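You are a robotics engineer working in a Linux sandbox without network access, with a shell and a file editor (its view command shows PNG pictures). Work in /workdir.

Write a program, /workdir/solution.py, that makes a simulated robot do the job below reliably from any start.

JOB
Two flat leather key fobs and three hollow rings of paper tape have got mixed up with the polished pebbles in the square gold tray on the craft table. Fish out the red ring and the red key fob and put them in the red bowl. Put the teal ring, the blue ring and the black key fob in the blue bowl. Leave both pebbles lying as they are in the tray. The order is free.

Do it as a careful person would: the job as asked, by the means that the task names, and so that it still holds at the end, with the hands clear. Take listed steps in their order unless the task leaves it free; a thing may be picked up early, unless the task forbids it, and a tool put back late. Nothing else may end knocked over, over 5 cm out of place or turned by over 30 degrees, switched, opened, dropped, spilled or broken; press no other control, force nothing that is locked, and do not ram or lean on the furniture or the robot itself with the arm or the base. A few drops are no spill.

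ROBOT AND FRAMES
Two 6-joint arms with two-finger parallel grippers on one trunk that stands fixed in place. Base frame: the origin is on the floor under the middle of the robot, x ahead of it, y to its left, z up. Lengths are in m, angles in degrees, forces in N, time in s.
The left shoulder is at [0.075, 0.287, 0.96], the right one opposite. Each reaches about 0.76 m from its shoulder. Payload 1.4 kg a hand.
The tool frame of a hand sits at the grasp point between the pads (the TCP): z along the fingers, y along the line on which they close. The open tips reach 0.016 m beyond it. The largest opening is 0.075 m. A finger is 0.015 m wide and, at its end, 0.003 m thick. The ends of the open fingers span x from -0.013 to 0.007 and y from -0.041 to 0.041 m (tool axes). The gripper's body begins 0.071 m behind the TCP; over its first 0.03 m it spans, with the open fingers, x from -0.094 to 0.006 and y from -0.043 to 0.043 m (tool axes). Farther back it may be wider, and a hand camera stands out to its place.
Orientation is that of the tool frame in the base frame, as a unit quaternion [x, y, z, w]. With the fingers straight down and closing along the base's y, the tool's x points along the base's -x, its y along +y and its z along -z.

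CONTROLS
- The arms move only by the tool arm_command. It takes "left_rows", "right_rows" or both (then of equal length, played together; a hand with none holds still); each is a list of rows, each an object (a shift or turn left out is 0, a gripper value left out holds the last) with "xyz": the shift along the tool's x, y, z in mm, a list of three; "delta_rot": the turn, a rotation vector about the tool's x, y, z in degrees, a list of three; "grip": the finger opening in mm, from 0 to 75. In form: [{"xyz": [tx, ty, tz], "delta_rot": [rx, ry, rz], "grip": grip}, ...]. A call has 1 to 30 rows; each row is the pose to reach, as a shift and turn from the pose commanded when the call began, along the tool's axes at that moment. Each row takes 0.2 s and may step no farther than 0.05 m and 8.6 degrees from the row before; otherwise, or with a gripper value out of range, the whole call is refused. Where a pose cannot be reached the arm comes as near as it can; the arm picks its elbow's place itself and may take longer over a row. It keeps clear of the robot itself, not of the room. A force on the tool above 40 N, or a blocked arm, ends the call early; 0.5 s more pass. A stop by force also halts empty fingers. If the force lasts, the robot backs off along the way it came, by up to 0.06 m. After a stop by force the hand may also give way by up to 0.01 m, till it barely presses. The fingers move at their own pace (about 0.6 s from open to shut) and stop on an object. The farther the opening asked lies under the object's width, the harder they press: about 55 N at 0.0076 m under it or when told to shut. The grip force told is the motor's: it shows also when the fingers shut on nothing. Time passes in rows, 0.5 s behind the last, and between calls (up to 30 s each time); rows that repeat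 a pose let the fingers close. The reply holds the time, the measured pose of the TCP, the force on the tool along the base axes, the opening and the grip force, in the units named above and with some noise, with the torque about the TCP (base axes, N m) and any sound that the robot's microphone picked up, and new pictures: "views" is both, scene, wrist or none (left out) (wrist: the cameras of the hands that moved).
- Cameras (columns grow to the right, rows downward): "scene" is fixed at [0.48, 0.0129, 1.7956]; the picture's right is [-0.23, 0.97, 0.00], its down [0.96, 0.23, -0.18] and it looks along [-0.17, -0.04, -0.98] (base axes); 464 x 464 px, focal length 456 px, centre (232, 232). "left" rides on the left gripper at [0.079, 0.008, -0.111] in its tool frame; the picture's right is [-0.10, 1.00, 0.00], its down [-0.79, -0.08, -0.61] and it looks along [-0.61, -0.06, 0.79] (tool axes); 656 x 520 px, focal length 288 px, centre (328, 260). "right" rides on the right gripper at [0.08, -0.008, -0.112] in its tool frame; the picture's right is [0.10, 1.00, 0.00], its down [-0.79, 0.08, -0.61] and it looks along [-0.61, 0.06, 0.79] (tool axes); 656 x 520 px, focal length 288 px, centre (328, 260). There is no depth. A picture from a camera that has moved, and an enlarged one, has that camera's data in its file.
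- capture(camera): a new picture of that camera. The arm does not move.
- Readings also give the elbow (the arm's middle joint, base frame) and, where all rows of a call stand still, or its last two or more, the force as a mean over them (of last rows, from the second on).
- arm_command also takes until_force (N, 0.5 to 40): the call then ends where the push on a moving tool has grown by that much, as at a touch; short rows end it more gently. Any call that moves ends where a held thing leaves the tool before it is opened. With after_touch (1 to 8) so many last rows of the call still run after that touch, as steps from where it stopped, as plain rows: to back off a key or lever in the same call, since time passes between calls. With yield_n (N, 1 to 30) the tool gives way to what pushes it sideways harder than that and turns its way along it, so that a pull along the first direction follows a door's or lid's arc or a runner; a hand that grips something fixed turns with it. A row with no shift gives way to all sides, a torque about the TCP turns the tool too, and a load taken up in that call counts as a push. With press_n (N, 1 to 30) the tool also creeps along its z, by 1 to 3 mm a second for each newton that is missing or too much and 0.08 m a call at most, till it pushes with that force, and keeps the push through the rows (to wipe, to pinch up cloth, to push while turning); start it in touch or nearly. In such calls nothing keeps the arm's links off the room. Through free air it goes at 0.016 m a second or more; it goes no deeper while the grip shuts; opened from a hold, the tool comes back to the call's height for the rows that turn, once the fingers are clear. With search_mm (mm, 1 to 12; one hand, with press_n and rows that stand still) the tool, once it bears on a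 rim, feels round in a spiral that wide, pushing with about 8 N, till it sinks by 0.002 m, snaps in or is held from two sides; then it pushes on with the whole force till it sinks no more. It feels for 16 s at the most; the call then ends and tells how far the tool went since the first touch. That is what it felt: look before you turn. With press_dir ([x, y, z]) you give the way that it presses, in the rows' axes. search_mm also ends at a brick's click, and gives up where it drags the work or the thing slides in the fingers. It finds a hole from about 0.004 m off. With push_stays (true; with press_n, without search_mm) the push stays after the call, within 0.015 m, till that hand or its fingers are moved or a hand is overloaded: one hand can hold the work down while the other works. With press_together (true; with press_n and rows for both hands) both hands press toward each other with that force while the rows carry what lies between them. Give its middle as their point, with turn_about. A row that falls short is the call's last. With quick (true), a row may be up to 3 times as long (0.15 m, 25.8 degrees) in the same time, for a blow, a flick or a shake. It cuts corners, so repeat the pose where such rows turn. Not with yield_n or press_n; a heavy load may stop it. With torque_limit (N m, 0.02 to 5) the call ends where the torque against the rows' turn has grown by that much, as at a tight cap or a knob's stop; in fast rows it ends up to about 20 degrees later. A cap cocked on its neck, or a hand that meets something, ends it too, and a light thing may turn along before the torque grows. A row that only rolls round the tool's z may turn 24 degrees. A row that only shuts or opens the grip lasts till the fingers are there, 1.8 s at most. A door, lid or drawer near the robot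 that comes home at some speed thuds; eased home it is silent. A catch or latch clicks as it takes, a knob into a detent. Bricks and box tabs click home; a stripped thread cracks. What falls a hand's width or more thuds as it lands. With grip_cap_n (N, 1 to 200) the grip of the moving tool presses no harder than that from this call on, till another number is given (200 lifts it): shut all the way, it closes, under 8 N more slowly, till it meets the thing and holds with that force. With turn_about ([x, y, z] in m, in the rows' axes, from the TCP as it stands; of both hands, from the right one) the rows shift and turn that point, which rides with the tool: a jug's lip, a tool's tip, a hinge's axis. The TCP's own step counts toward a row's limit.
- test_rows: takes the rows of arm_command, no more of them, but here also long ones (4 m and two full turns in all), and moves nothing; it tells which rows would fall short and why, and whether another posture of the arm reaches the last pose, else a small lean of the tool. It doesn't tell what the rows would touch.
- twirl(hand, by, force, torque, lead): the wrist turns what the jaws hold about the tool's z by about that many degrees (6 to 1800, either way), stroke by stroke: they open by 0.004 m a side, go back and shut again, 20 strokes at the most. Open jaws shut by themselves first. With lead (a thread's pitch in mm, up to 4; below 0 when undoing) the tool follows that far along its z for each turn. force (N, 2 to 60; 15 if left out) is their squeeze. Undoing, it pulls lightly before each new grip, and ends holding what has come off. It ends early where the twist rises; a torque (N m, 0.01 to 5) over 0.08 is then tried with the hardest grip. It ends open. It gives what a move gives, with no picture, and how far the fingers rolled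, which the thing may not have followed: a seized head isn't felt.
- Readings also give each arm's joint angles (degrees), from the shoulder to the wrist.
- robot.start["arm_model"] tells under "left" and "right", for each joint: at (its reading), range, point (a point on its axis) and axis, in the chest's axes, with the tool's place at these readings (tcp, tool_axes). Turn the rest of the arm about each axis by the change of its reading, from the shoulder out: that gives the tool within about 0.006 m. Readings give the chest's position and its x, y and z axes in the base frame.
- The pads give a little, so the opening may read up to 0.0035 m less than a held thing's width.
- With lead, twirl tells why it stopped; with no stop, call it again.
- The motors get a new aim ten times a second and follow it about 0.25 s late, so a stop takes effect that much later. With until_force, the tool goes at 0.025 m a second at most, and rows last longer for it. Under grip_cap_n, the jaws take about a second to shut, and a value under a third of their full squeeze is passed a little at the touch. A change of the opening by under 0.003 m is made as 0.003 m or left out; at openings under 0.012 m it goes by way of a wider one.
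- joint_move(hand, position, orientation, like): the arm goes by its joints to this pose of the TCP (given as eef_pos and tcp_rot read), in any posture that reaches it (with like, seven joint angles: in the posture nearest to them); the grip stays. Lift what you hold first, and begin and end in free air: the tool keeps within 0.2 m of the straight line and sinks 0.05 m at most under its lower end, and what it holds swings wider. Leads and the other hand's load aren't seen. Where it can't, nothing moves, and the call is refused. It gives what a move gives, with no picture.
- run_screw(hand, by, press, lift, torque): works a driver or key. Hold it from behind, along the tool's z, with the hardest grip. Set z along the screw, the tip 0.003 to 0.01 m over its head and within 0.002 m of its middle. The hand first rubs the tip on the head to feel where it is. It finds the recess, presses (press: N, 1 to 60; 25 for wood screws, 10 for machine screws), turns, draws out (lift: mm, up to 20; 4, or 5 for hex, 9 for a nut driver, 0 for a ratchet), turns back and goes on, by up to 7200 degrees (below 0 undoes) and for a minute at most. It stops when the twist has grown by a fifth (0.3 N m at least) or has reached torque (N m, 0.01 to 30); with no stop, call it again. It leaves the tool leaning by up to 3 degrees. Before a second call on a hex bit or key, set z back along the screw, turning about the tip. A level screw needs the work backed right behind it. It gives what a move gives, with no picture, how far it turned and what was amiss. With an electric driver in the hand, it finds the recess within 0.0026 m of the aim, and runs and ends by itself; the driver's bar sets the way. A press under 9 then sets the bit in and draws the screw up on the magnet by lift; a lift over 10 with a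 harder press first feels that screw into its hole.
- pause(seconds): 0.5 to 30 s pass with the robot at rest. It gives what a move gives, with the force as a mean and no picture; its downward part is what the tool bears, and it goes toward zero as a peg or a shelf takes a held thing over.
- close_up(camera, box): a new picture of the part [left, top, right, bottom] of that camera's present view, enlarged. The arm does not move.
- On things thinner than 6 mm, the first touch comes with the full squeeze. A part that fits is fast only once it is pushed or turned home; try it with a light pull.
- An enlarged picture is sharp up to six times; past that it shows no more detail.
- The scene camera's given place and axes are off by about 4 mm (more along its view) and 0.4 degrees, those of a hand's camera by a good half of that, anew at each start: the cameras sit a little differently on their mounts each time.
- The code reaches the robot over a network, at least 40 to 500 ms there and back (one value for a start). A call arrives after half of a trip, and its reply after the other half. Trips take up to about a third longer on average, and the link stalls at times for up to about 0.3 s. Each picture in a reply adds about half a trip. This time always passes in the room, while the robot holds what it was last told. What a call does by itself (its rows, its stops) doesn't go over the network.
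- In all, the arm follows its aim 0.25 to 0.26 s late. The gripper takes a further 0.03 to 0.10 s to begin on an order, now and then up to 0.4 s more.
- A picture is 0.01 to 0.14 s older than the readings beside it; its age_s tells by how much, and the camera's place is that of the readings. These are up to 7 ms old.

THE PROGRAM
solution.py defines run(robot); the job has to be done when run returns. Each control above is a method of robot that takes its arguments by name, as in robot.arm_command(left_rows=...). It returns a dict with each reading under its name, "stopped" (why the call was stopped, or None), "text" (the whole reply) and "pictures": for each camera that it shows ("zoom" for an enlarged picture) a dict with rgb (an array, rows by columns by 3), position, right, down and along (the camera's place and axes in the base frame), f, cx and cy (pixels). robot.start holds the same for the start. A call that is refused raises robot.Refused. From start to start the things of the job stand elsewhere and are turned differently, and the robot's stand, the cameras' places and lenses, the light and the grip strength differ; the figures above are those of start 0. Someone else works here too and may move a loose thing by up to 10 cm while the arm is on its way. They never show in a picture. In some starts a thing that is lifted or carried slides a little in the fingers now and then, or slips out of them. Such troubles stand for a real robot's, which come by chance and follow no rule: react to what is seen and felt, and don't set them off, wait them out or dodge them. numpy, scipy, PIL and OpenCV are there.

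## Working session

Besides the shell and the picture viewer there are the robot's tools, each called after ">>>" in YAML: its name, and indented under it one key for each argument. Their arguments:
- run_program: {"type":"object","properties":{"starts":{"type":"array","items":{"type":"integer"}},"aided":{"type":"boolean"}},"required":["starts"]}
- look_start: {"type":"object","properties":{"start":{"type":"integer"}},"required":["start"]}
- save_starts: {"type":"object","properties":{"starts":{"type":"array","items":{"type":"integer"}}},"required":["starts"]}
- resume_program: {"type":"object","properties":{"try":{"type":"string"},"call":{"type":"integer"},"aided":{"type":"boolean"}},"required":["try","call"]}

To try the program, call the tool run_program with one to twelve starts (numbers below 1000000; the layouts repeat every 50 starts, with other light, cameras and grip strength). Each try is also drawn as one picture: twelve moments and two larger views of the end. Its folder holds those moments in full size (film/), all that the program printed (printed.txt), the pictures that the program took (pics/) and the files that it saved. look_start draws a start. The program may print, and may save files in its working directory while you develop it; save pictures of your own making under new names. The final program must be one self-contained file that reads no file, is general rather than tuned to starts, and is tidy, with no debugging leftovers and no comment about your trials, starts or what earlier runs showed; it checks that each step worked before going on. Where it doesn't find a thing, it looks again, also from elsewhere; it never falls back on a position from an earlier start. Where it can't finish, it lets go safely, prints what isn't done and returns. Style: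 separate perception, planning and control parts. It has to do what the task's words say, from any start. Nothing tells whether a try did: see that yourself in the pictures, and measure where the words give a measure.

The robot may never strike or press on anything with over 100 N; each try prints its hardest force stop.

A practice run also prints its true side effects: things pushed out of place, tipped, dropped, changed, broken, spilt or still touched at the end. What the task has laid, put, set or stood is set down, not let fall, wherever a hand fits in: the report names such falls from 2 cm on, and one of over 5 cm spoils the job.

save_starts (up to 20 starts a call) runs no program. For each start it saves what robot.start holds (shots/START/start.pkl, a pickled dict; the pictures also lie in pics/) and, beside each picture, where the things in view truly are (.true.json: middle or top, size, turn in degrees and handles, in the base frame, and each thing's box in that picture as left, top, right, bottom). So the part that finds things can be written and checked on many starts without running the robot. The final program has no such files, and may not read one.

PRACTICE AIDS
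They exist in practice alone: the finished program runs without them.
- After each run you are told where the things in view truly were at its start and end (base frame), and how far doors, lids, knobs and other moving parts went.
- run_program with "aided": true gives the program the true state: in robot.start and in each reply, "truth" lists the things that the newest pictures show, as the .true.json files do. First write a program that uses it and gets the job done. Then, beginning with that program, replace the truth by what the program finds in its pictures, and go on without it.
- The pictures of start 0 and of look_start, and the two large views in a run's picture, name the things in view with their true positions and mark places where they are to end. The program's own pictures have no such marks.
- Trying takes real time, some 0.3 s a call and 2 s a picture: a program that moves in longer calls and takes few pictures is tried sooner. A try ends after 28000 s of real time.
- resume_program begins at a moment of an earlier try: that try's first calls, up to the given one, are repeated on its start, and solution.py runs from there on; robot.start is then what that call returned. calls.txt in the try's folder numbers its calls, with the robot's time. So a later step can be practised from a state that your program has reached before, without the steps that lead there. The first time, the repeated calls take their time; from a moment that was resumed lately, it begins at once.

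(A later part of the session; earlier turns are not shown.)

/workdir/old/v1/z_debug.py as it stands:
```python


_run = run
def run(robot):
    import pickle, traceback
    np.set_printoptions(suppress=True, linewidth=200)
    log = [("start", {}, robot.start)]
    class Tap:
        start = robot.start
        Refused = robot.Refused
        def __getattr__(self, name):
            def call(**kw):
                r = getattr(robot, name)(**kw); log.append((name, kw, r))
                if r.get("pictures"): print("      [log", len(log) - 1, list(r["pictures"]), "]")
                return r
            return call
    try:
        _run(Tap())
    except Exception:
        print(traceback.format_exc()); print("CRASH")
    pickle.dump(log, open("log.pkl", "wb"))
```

```bash
cd /workdir && cat src/d_control.py; cat src/z_debug.py
```

```text
# ======================================================================================
# Control
# ======================================================================================

GRIP_FORCE = 8.0  # N
EMPTY_GAP = 0.0015
# How far the hand's pose may be from where it is believed to be, before and after its first sighting.
UNCALIBRATED = np.array([0.02] * 3 + [4 * DEG] * 3)
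CALIBRATED = np.array([0.02] * 3 + [1.2 * DEG] * 3)


class Setback(Exception):
    """A step did not work; the table has to be surveyed again."""


class Arm:
    """One arm. Poses are true ones in the surveyed room, unless they are called read or commanded."""

    def __init__(self, robot, side):
        self.robot, self.side = robot, side
        self.kinematics = Kinematics(robot.start, side)
        self.reply = robot.start
        self.commanded = self.read
        self.load = None          # the thing in the fingers, in the tool frame
        self.error = np.zeros(6)  # true less read pose; its turn is in axes that swing round with the arm
        self.sightings = []       # (place, error) of each time that the camera told the true pose
        self.mount = (0.6, None)  # best (quality, pose) of the camera in the tool frame
        self.camera_view()

    # ---- readings

    @property
    def read(self):
        return Pose(np.array(self.reply[f"{self.side}_eef_pos"]),
                    Rotation.from_quat(self.reply[f"{self.side}_tcp_rot"]).as_matrix())

    @property
    def gap(self):
        return self.reply[f"{self.side}_finger_gap"]

    @property
    def pose(self):
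        return self.read.nudged(self.error_at(self.read.p))

    @property
    def lag(self):
        """How far friction, sag or a touch keep the tool from its command."""
        return self.read.step_to(self.commanded)

    @property
    def reach(self):
        return apart(self.read.p, self.kinematics.shoulder)

    def error_at(self, point):
        return np.r_[self.error[:3], turn(self.kinematics.azimuth(point) * UP) @ self.error[3:]]

    def as_read(self, pose):
        return pose.nudged(-self.error_at(pose.p))

    def camera_view(self):
        """The last picture of the hand's camera, in the tool frame, with the hand masked out."""
        view = View.of(self.reply["pictures"][self.side])
        view = view.at(self.read.inverse() @ view.pose)
        if self.gap > 0.055:
            self.mount = max(self.mount, calibrate_mount(view, self.gap), key=lambda mount: mount[0])
        palm = np.vstack([finger_points(FULL_GAP, side)[-8:] for side in (1, -1)])
        return view.at(self.mount[1] or view.pose).without(
            finger_points(self.gap, 1), finger_points(self.gap, -1), np.vstack([palm, palm - 0.04 * UP]))

    def look(self):
        """A new picture of the hand's camera, placed in the room. It also tells how a load sits in the fingers."""
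        self.call([self.commanded], views="wrist")
        view = self.camera_view()
        if self.load:
            fit = fit_outlines(view, [self.load], [IN_THE_FINGERS], reaches=(10, 8, 5, 4, 3, 3))
            debug(f"    in hand {fit.support[0]:.2f} {(self.load.pose.step_to(fit.things[0].pose) * np.repeat([1e3, 1 / DEG], 3)).round(1)} gap {self.gap}")
            if fit.support[0] > SEEN:
                self.load = fit.things[0]
            view = view.without(self.load.corners, grow=8)
        return view.at(self.pose @ view.pose)

    def locate(self, view, expected, seen, landmarks, freedom):
        """Learn the tool's true pose from a thing seen in a picture of `look`, and from landmarks. Gives the fit."""
        fit = locate_camera(view, expected, seen, landmarks, freedom, CALIBRATED if self.sightings else UNCALIBRATED)
        pose = fit.view.pose @ view.pose.inverse() @ self.pose
        error = self.read.step_to(pose)
        self.error = np.r_[error[:3], error[3:] @ turn(self.kinematics.azimuth(pose.p) * UP)]
        self.sightings.append((pose.p, self.error))
        debug(f"    error {(error[:3] * 1e3).round(1)} {(error[3:] / DEG).round(1)} support {np.round(fit.support, 2)} sight {np.round(fit.sight, 1)} tilt {fit.things[0].tilt / DEG:.0f} moved {((fit.things[0].pose.p - expected.pose.p) * 1e3).round(1)} mount {self.mount[0]:.2f}")
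        return fit

    # ---- moving

    def call(self, poses, gap=None, views="none", **options):
        rows = []
        for pose in poses:
            relative = self.commanded.inverse() @ pose
            rows.append({"xyz": (1000 * relative.p).tolist(),
                         "delta_rot": Rotation.from_matrix(relative.R).as_rotvec(degrees=True).tolist()})
            if gap is not None:
                rows[-1]["grip"] = 1000 * float(np.clip(gap, 0, FULL_GAP))
        try:
            self.reply = self.robot.arm_command(**{f"{self.side}_rows": rows}, views=views, **options)
        except self.robot.Refused as refusal:
            raise Setback(f"a move was refused: {refusal}") from None
        ended_short = self.reply["stopped"] or f"{self.side} hand out of reach" in self.reply["text"]
        self.commanded = self.read if ended_short else poses[-1]
        if ended_short: debug("    short:", self.reply["text"].splitlines()[-1])
        if self.reply["stopped"]:
            raise Setback(self.reply["stopped"])
        if self.load and self.gap < EMPTY_GAP:
            raise Setback(f"the {self.load.name} has left the fingers")

    def follow(self, path, pace, gap=None):
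        """Command poses along the path, in rows of at most `pace` metres and 7 degrees."""
        path = [self.commanded, *path]
        steps = [a.step_to(b) for a, b in zip(path, path[1:])]
        lengths = [max(np.linalg.norm(step[:3]) / pace, np.linalg.norm(step[3:]) / (7 * DEG), 1e-6) for step in steps]
        marks = np.cumsum([0] + lengths)
        poses = []
        for mark in np.linspace(0, marks[-1], int(np.ceil(marks[-1])) + 1)[1:]:
            k = min(np.searchsorted(marks, mark) - 1, len(steps) - 1)
            poses.append(path[k].nudged(steps[k] * (mark - marks[k]) / lengths[k]))
        poses.append(poses[-1])
        for first in range(0, len(poses), 30):
            self.call(poses[first:first + 30], gap)

    def swing(self, pose, gap=None, pace=0.03):
        """A long move above the things, with the errors that the arm showed last near its goal."""
        if self.sightings:
            _, self.error = min(reversed(self.sightings), key=lambda sighting: round(apart(sighting[0], pose.p), 2))
        goal = self.as_read(pose).shifted(max(self.lag[2], 0) * UP)
        self.follow(self.kinematics.swing(self.commanded, goal, lambda tool: lowest(tool, self.gap, self.load)), pace, gap)

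    def approach(self, pose, tolerance, gap=None):
        """A short move, corrected until the tool stands at the pose or slightly under it."""
        for attempt in range(4):
            miss = self.pose.step_to(pose)
            debug(f"      miss {(miss[:3] * 1e3).round(1)} {(miss[3:] / DEG).round(1)} lag {(self.lag[:3] * 1e3).round(1)}")
            if 0 < miss[2] < 0.005:
                miss[2] = 0
            if (np.linalg.norm(miss[:2]) < tolerance and miss[2] > -2 * tolerance and miss[2] <= 0
                    and np.linalg.norm(miss[3:]) < 1 * DEG and (attempt or gap is None)):
                return
            if self.lag[2] < -0.025:
                raise Setback("something is in the hand's way")
            self.follow([self.commanded.nudged(miss)], 0.015, gap)

    def descend(self, pose, beyond=0.0):
        """Down to the pose, or so far beyond it, unless the tool touches first. Gives its height over the pose."""
        most_lag = max(0.03 * self.reach, 0.005 - self.lag[2])
        for _ in range(10):
            miss = self.pose.step_to(pose)
            height, spare = -miss[2], most_lag + self.lag[2]
            debug(f"      down {(miss[:3] * 1e3).round(1)} {(miss[3:] / DEG).round(1)} lag {self.lag[2] * 1e3:.1f} of {most_lag * 1e3:.1f} F {self.reply[self.side + '_force']}")
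            if height + beyond < 0.001 or spare < 0.001:
                break
            if height > 0.005:
                step = np.r_[miss[:2], -np.clip(height - 0.006, 0.002, 0.010), miss[3:]]
            else:
                step = np.r_[0, 0, -min(height + beyond, spare), 0, 0, 0]
            self.follow([self.commanded.nudged(step)], 0.005)
        return self.pose.p[2] - pose.p[2]

    def rise(self, height):
        """Straight up till fingers and load are at least this high."""
        for _ in range(3):
            missing = height - lowest(self.pose, self.gap, self.load)
            debug(f"      rise {missing * 1e3:.1f} lag {self.lag[2] * 1e3:.1f}")
            if missing < 0.002:
                return
            self.follow([self.read.shifted((missing + max(self.lag[2], 0.012 * self.reach)) * UP)], 0.015)

    def shut(self):
        self.call([self.commanded], 0.0, grip_cap_n=GRIP_FORCE)
        self.call([self.commanded] * 2)

    def open(self, gap):
        self.load = None
        self.call([self.commanded], gap)

    def park(self):
        """Up and out to the side, clear of the table and of the scene camera's view of it."""
        outward = np.sign(self.kinematics.shoulder[1]) * 50 * DEG
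        place = np.r_[(self.kinematics.shoulder + 0.26 * heading(outward))[:2], 0.99]
        if np.linalg.norm(self.pose.p - place) > 0.04:
            self.rise(LOOK_Z)
            self.swing(Pose(place, tool_axes(heading(outward + np.pi / 2), 5 * DEG)), pace=0.04)


# ======================================================================================
# The job
# ======================================================================================

MOST_TRIES = 8     # for each thing
DETOUR_COST = 12   # of setting a thing down in the tray on its way, against the costs of the planner


@dataclass
class Task:
    shape: Shape
    colour: str
    bowl: str
    tries: int = 0
    set_down: bool = False   # a hand has set it into its bowl
    in_bowl: bool = False    # it was in its bowl when last seen
    last_seen: np.ndarray = None
    failed_lines: list = field(default_factory=list)  # closing lines of grasps that came to nothing

    @property
    def name(self):
        return f"{self.colour} {self.shape.name}"

    @property
    def done(self):
        return self.set_down and self.in_bowl


@dataclass
class Plan:
    arm: Arm
    grasp: Grasp
    direct: bool  # straight to the bowl, not by way of a better place in the tray
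    cost: float


class Job:
    def __init__(self, robot):
        self.arms = [Arm(robot, side) for side in ("left", "right")]
        self.surveyor = Surveyor(robot)
        self.scene = Scene()
        # The flat fobs go first, so that the rings come to lie on them.
        self.tasks = [Task(FOB, "red", "red"), Task(RING, "red", "red"),
                      Task(FOB, "black", "blue"), Task(RING, "teal", "blue"), Task(RING, "blue", "blue")]

    # ---- knowing where things are

    def survey(self, tasks):
        self.scene = self.surveyor.survey([(task.shape, task.colour) for task in tasks],
                                          [task.name for task in tasks if task.done], self.scene)
        if self.scene.tray is None:
            raise Setback("the tray is not to be seen")
        for task in tasks:
            if task.name in self.scene.items:
                self.note(task, self.scene.items[task.name])

    def note(self, task, item):
        self.scene.items[task.name] = item
        bowl = self.scene.bowl_at(item.pose.p)
        task.last_seen = item.pose.p
        task.in_bowl = bowl is not None and bowl.colour == task.bowl
        task.set_down = task.set_down and task.in_bowl

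    def look_around(self, shape, colour, points):
        """Seek with the hands' cameras what the scene camera has not found."""
        for point in points:
            arm = min(self.arms, key=lambda option: apart(option.kinematics.shoulder, point))
            vantage = plan_look(arm, point)
            if vantage is None:
                continue
            arm.swing(vantage, gap=FULL_GAP)
            view = arm.look()
            arm.park()
            level = BOWL_RIM_Z if shape is BOWL else self.scene.floor_at(point)
            quality, thing = (find if shape is BOWL else find_anyhow)(view, Thing.lying(shape, colour, point, level), 0.12)
            debug(f"    look around {point.round(3)} {quality:.2f} {thing.pose.p.round(3)}")
            if quality > SEEN + 0.1:
                return thing
        raise Setback(f"the {colour} {shape.name} is not to be seen")

    def sight_item(self, arm, item, radius, strict):
        """Find the item with the hand's camera, and from it the hand. Gives the item's refined pose."""
        view = arm.look()
        quality, seen = find_anyhow(view, item, radius)
        debug(f"    seen {quality:.2f} {((seen.pose.p - item.pose.p) * 1e3).round(1)} tilt {seen.tilt / DEG:.0f}")
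        if quality < SEEN or apart(seen.pose.p, item.pose.p) > radius:
            raise Setback(f"the {item.name} is not where it was")
        raised_by = max(seen.pose.p[2] - item.pose.p[2] - 0.012, 0)  # it may lie on something
        landmarks = self.scene.landmarks(item)
        fit = arm.locate(view, item.at(item.pose.shifted(raised_by * UP)), seen, landmarks,
                         RESTING if seen.tilt < 1 * DEG and not raised_by else TUMBLED)
        for thing, support, sight in zip(landmarks, fit.support[1:], fit.sight[1:]):
            if strict and support < 0.3 and sight > 0.7:
                arm.sightings.pop()
                raise Setback(f"the {thing.name} is not where it was")
        return fit.things[0] if fit.things[0].tilt > 4 * DEG else fit.things[0].at(
            Pose(fit.things[0].pose.p, fit.things[0].levelled().pose.R))

    # ---- planning

    def release_in_bowl(self, arm, task, load, gap):
        bowl = self.scene.bowls[task.bowl]
        more_rings = any(other.shape is RING and other.bowl == task.bowl for other in self.tasks if other is not task)
        return plan_release(arm, self.scene, load, gap, bowl_seats(arm, self.scene, load, bowl, more_rings), bowl)

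    def release_in_tray(self, arm, task, load, gap):
        nearer = min(self.arms, key=lambda option: apart(option.kinematics.shoulder, self.scene.bowls[task.bowl].pose.p))
        return plan_release(arm, self.scene, load, gap, tray_seats(self.scene, load, nearer.kinematics.shoulder), None)

    def plan(self, task, item, arms, like=None):
        """The cheapest way to take the item and bring it to its bowl or nearer to it; `like` is a grasp to keep to."""
        def extra_cost(grasp):
            cost = 4.0 * sum(abs(line @ grasp.tool.R[:, 1]) > 0.9 for line in task.failed_lines)
            return cost + (np.arccos(min((np.trace(like.tool.R.T @ grasp.tool.R) - 1) / 2, 1)) / (20 * DEG) if like else 0)

        best = Plan(None, None, False, np.inf)
        for arm in arms:
            grasps = plan_grasp(arm, self.scene, item, extra_cost)
            for direct, planner in ((True, self.release_in_bowl), (False, self.release_in_tray)):
                for grasp in grasps[:8]:
                    cost = grasp.cost + DETOUR_COST * (not direct)
                    if cost < best.cost - 1:
                        release = planner(arm, task, item.at(grasp.tool.inverse() @ item.pose), grasp.width + RELEASE_GAP)
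                        if release and cost + release.cost < best.cost:
                            best = Plan(arm, grasp, direct, cost + release.cost)
            if best.cost < DETOUR_COST:
                break
        if best.arm is None:
            raise Setback(f"there is no way to take the {item.name}")
        debug(f"    plan {best.arm.side} direct {best.direct} lean {lean_of(best.grasp.tool) / DEG:.0f} closing {best.grasp.tool.R[:2, 1].round(2)} width {best.grasp.width:.3f} gap {best.grasp.gap:.3f} cost {best.grasp.cost:.1f} of {best.cost:.1f}")
        return best

    # ---- acting

    def pick(self, task, item, plan):
        """Take the item and lift it. Gives the plan as it was carried out."""
        arm, strict = plan.arm, task.tries < MOST_TRIES / 2
        for _ in range(3):
            arm.swing(raised(plan.grasp.tool, plan.grasp.gap, LOOK_Z), gap=plan.grasp.gap)
            item = self.sight_item(arm, item, 0.03, strict)
            before, plan = plan, self.plan(task, item, [arm], like=plan.grasp)
            if np.linalg.norm(turn_between(before.grasp.tool.R, plan.grasp.tool.R)) < 25 * DEG:
                break
        grasp = plan.grasp
        arm.approach(raised(grasp.tool, grasp.gap, TRAY_RIM_Z + 0.014), 0.003, gap=grasp.gap)
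        arm.approach(grasp.tool.shifted(0.025 * UP), 0.003)
        closer = self.sight_item(arm, item, 0.01, strict)
        grasp.tool = grasp.tool.shifted(closer.pose.p - item.pose.p)
        task.failed_lines.append(grasp.tool.R[:, 1])
        if arm.descend(grasp.tool, beyond=0.003 * grasp.on_floor) > 0.006:
            raise Setback(f"the fingers are held up above the {item.name}")
        arm.shut()
        debug(f"    gap {arm.gap} force {arm.reply[arm.side + '_gripper_force']} at {(arm.pose.step_to(grasp.tool)[:3] * 1e3).round(1)}")
        if abs(arm.gap - grasp.width + 0.002) > 0.007:
            arm.open(grasp.gap)
            raise Setback(f"the fingers missed the {item.name}")
        task.failed_lines.pop()
        task.set_down = task.in_bowl = False
        load = arm.pose.inverse() @ closer.pose
        arm.load = closer.at(load.shifted((0, -load.p[1], 0)))
        return plan

    def carry_to_bowl(self, arm, task):
        """Bring the load over its bowl, following the bowl if it has been moved. Gives the way to release it."""
        for _ in range(4):
            bowl, gap = self.scene.bowls[task.bowl], arm.gap + RELEASE_GAP
            release = self.release_in_bowl(arm, task, arm.load, gap)
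            if release is None:
                break
            debug(f"    release cost {release.cost:.1f} lean {lean_of(release) / DEG:.0f} closing {release.R[:2, 1].round(2)} seat {((release.seat - bowl.pose.p) * 1e3).round(1)}")
            arm.swing(raised(release.tool(gap, arm.load), gap, CARRY_Z, arm.load), pace=0.025)
            view = arm.look()
            quality, seen = find(view, bowl, 0.12)
            debug(f"    bowl {quality:.2f} {((seen.pose.p - bowl.pose.p) * 1e3).round(1)}")
            if quality > SEEN and apart(seen.pose.p, bowl.pose.p) < 0.025:
                arm.locate(view, bowl, seen, [], SURVEYED)
                return release
            if quality > SEEN:
                self.scene.shift_bowl(bowl, (seen.pose.p - bowl.pose.p) * (1, 1, 0))
            elif aside := plan_look(arm, self.scene.tray.pose.p):
                arm.swing(raised(aside, gap, CARRY_Z, arm.load), pace=0.025)
                self.survey([other for other in self.tasks if other.done])
        raise Setback(f"the {task.name} cannot be brought to the {task.bowl} bowl")

    def set_down(self, arm, tool, most_drop):
        """From above this tool pose, lower the load till it rests, let go and withdraw."""
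        gap = arm.gap + RELEASE_GAP
        arm.approach(raised(tool, gap, TRAY_RIM_Z + 0.008, arm.load), 0.003)
        arm.approach(tool.shifted(0.022 * UP), 0.002)
        if arm.descend(tool, beyond=0.001) > most_drop:
            raise Setback(f"the {arm.load.name} is held up above its place")
        debug(f"    released at {(arm.pose @ arm.load.pose).p.round(4)} bottom {arm.load.at(arm.pose @ arm.load.pose).bottom:.4f} gap {arm.gap}")
        arm.open(gap)
        arm.rise(LOOK_Z)

    def carry_and_set_down(self, arm, tool, most_drop):
        arm.rise(CARRY_Z)
        arm.swing(raised(tool, arm.gap, CARRY_Z, arm.load), pace=0.025)
        self.set_down(arm, tool, most_drop)

    def let_go(self, arm, origin):
        """After a setback with a load: put it back where it was taken if it is still held, and open the hand."""
        load, arm.load = arm.load, None
        try:
            arm.call([arm.commanded] * 4)
            if arm.gap > EMPTY_GAP:
                arm.load = load
                self.carry_and_set_down(arm, origin, np.inf)
                return
        except Setback:
            arm.load = None
            if arm.gap > EMPTY_GAP:
                arm.descend(raised(arm.pose, arm.gap, TABLE_Z, load))
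        arm.open(arm.gap + 2 * RELEASE_GAP)

    def transfer(self, task):
        tray = self.scene.tray.pose.p
        if task.bowl not in self.scene.bowls:
            sides = [tray + (x, y, 0) for x in (-0.05, 0.08) for y in (0.28, -0.28)]
            self.scene.bowls[task.bowl] = self.look_around(BOWL, task.bowl, sides)
        bowl = self.scene.bowls[task.bowl]
        if task.name not in self.scene.items:
            points = [point for point in (task.last_seen, bowl.pose.p, tray, (bowl.pose.p + tray) / 2) if point is not None]
            self.note(task, self.look_around(task.shape, task.colour, points))
            if task.done:
                return
        item = self.scene.items[task.name]
        arms = sorted(self.arms, key=lambda option: apart(option.kinematics.shoulder, bowl.pose.p))
        plan = self.pick(task, item, self.plan(task, item, arms))
        arm = plan.arm
        try:
            arm.rise(CARRY_Z)
            gap = arm.gap + RELEASE_GAP
            if plan.direct:
                self.set_down(arm, self.carry_to_bowl(arm, task).tool(gap, arm.load), 0.02)
                task.set_down = True
            elif release := self.release_in_tray(arm, task, arm.load, gap):
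                self.carry_and_set_down(arm, release.tool(gap, arm.load), 0.02)
        finally:
            task.last_seen = arm.pose.p
            if arm.load:
                self.let_go(arm, plan.grasp.tool)

    def run(self):
        for _ in range(MOST_TRIES * len(self.tasks)):
            try:
                for arm in self.arms:
                    arm.park()
                self.survey(self.tasks)
                task = next((task for task in self.tasks if not task.done and task.tries < MOST_TRIES), None)
                if task is None:
                    break
                task.tries += 2 if task.in_bowl else 1
                debug("TASK", task.name, task.tries)
                self.transfer(task)
            except Setback as setback:
                print(f"Setback: {setback}")
        for task in self.tasks:
            if not task.in_bowl:
                print(f"Not done: the {task.name} was not seen in the {task.bowl} bowl.")
            elif not task.set_down:
                print(f"Not done properly: the {task.name} fell into the {task.bowl} bowl and could not be set down anew.")
        if all(task.done for task in self.tasks):
            print("Done: all five things were set down and seen in their bowls.")


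def run(robot):
    Job(robot).run()


import builtins, pickle, traceback, time, random
_lines = []
def debug(*a):
    _lines.append(" ".join(str(x) for x in a))
def print(*a):
    debug("PRINT", *a); builtins.print(str(" ".join(str(x) for x in a))[:90])

DROPS = __DROPS__
_run = run
def run(robot):
    np.set_printoptions(suppress=True, linewidth=200)
    log = [("start", {}, robot.start)]
    class Tap:
        start = robot.start
        Refused = robot.Refused
        def __getattr__(self, name):
            def call(**kw):
                r = getattr(robot, name)(**kw)
                if r.get("pictures"):
                    debug("      [log", len(log), list(r["pictures"]), "]")
                log.append((name, kw, r))
                return r
            return call
    if DROPS:
        rng = random.Random(int(1e4 * robot.start["left_eef_pos"][0]) + int(1e6 * robot.start["right_eef_pos"][1]) + DROPS)
        dropped = set()
        follow = Arm.follow
        def dropping(self, path, pace, gap=None):
            if self.load and len(path) > 10 and self.load.name not in dropped and apart(path[0].p, path[-1].p) > 0.05:
                dropped.add(self.load.name)
                k = rng.randrange(3, len(path))
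                follow(self, path[:k], pace, gap)
                debug("TEST DROP", self.load.name, self.pose.p.round(3))
                load, self.load = self.load, None
                self.call([self.commanded], self.gap + 0.012)
                self.call([self.commanded], 0.0)
                self.load = load
                raise Setback("test drop")
            follow(self, path, pace, gap)
        Arm.follow = dropping
    t = time.process_time()
    try:
        _run(Tap())
    except Exception:
        debug(traceback.format_exc()); builtins.print("CRASH", traceback.format_exc()[-300:])
    debug("cpu", time.process_time() - t)
    open("debug.txt", "w").write("\n".join(_lines) + "\n")
    pickle.dump(log, open("log.pkl", "wb"))
```

>>> run_program:
  starts: [0,2,19]

```text
start 0: the program ran to its end; ended at 322 s after 178 calls; force stops 0; side effects: none; picture: runs/005_start0/film.png
truly, at the start (base frame, m): paper tape roll middle [0.475, -0.05, 0.812], turned 90.0 degrees; cat bowl middle [0.359, -0.287, 0.82], turned -4.0 degrees; paper tape roll middle [0.475, 0.055, 0.812], turned 90.0 degrees; cat bowl middle [0.494, 0.244, 0.82], turned 0.0 degrees; paper tape roll middle [0.36, 0.0, 0.812], turned 90.0 degrees; leather key fob middle [0.405, 0.065, 0.806], turned -180.0 degrees; leather key fob middle [0.405, -0.065, 0.806], turned -180.0 degrees; gold tray middle [0.425, 0.0, 0.822], turned 90.0 degrees; polished pebble middle [0.44, 0.002, 0.813], turned 180.0 degrees; polished pebble middle [0.515, 0.003, 0.813], turned 90.0 degrees; resin pendant mould middle [0.62, 0.06, 0.808], turned 90.0 degrees; felt flower middle [0.61, -0.19, 0.804], turned 90.0 degrees; resin pendant mould middle [0.62, -0.01, 0.808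], turned 90.0 degrees
truly, at the end (base frame, m): paper tape roll middle [0.359, -0.288, 0.816], turned 77.0 degrees; cat bowl middle [0.359, -0.287, 0.82], turned -4.0 degrees; paper tape roll middle [0.519, 0.24, 0.816], turned 110.0 degrees; cat bowl middle [0.494, 0.244, 0.82], turned 1.0 degrees; paper tape roll middle [0.469, 0.248, 0.816], turned 140.0 degrees; leather key fob middle [0.495, 0.246, 0.807], turned -100.0 degrees; leather key fob middle [0.359, -0.288, 0.807], turned 100.0 degrees; leftover yarn ball middle [0.61, -0.53, 0.825], turned 90.0 degrees; thread spool middle [0.63, 0.53, 0.826], turned 90.0 degrees; thread spool middle [0.63, 0.58, 0.826], turned 90.0 degrees; badge blank middle [0.63, 0.44, 0.802], turned 90.0 degrees
solution.py:1224: RuntimeWarning: invalid value encountered in arccos
  return cost + (np.arccos(min((np.trace(like.tool.R.T @ grasp.tool.R) - 1) / 2, 1)) / (20 * DEG) if like else 0)
Done: all five things were set down and seen in their bowls.

start 2: the program ran to its end; ended at 299 s after 169 calls; force stops 0; side effects: none; picture: runs/005_start2/film.png
truly, at the start (base frame, m): paper tape roll middle [0.575, -0.1, 0.812], turned 90.0 degrees; cat bowl middle [0.509, -0.362, 0.82], turned -1.0 degrees; paper tape roll middle [0.575, 0.005, 0.812], turned 90.0 degrees; cat bowl middle [0.504, 0.242, 0.82], turned 174.0 degrees; paper tape roll middle [0.46, -0.05, 0.812], turned 90.0 degrees; leather key fob middle [0.505, 0.015, 0.806], turned -180.0 degrees; leather key fob middle [0.505, -0.115, 0.806], turned -180.0 degrees; gold tray middle [0.525, -0.05, 0.822], turned 90.0 degrees; polished pebble middle [0.54, -0.048, 0.813], turned 180.0 degrees; polished pebble middle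 [0.615, -0.047, 0.813], turned 90.0 degrees
truly, at the end (base frame, m): paper tape roll middle [0.509, -0.363, 0.816], turned 58.0 degrees; cat bowl middle [0.509, -0.362, 0.82], turned -1.0 degrees; paper tape roll middle [0.528, 0.24, 0.816], turned 130.0 degrees; cat bowl middle [0.504, 0.242, 0.82], turned 174.0 degrees; paper tape roll middle [0.478, 0.244, 0.816], turned 129.0 degrees; leather key fob middle [0.506, 0.244, 0.807], turned -101.0 degrees; leather key fob middle [0.508, -0.362, 0.807], turned 79.0 degrees
Done: all five things were set down and seen in their bowls.

start 19: the program ran to its end; ended at 302 s after 197 calls; force stops 0; side effects: none; picture: runs/005_start19/film.png
truly, at the start (base frame, m): paper tape roll middle [0.575, 0.0, 0.812], turned 90.0 degrees; cat bowl middle [0.451, -0.274, 0.82], turned -173.0 degrees; paper tape roll middle [0.575, 0.105, 0.812], turned 90.0 degrees; cat bowl middle [0.58, 0.373, 0.82], turned 29.0 degrees; paper tape roll middle [0.46, 0.05, 0.812], turned 90.0 degrees; leather key fob middle [0.505, 0.115, 0.806], turned -180.0 degrees; leather key fob middle [0.505, -0.015, 0.806], turned -180.0 degrees; leather key fob middle [0.73, -0.23, 0.802], turned 90.0 degrees; gold tray middle [0.525, 0.05, 0.822], turned 90.0 degrees; felt flower middle [0.71, -0.14, 0.804], turned 90.0 degrees; polished pebble middle [0.54, 0.052, 0.813], turned 180.0 degrees; leftover yarn ball middle [0.71, -0.48, 0.825], turned 90.0 degrees; polished pebble middle [0.615, 0.053, 0.813], turned 90.0 degrees; wooden star plaque middle [0.736, -0.06, 0.804], turned 90.0 degrees
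truly, at the end (base frame, m): paper tape roll middle [0.454, -0.274, 0.816], turned 18.0 degrees; cat bowl middle [0.451, -0.274, 0.82], turned -173.0 degrees; paper tape roll middle [0.606, 0.376, 0.816], turned 113.0 degrees; cat bowl middle [0.58, 0.373, 0.82], turned 29.0 degrees; paper tape roll middle [0.565, 0.371, 0.824], turned 121.0 degrees; leather key fob middle [0.579, 0.373, 0.807], turned -79.0 degrees; leather key fob middle [0.451, -0.274, 0.807], turned 100.0 degrees
Setback: the red ring is not where it was
solution.py:1224: RuntimeWarning: invalid value encountered in arccos
  return cost + (np.arccos(min((np.trace(like.tool.R.T @ grasp.tool.R) - 1) / 2, 1)) / (20 * DEG) if like else 0)
Done: all five things were set down and seen in their bowls.
```

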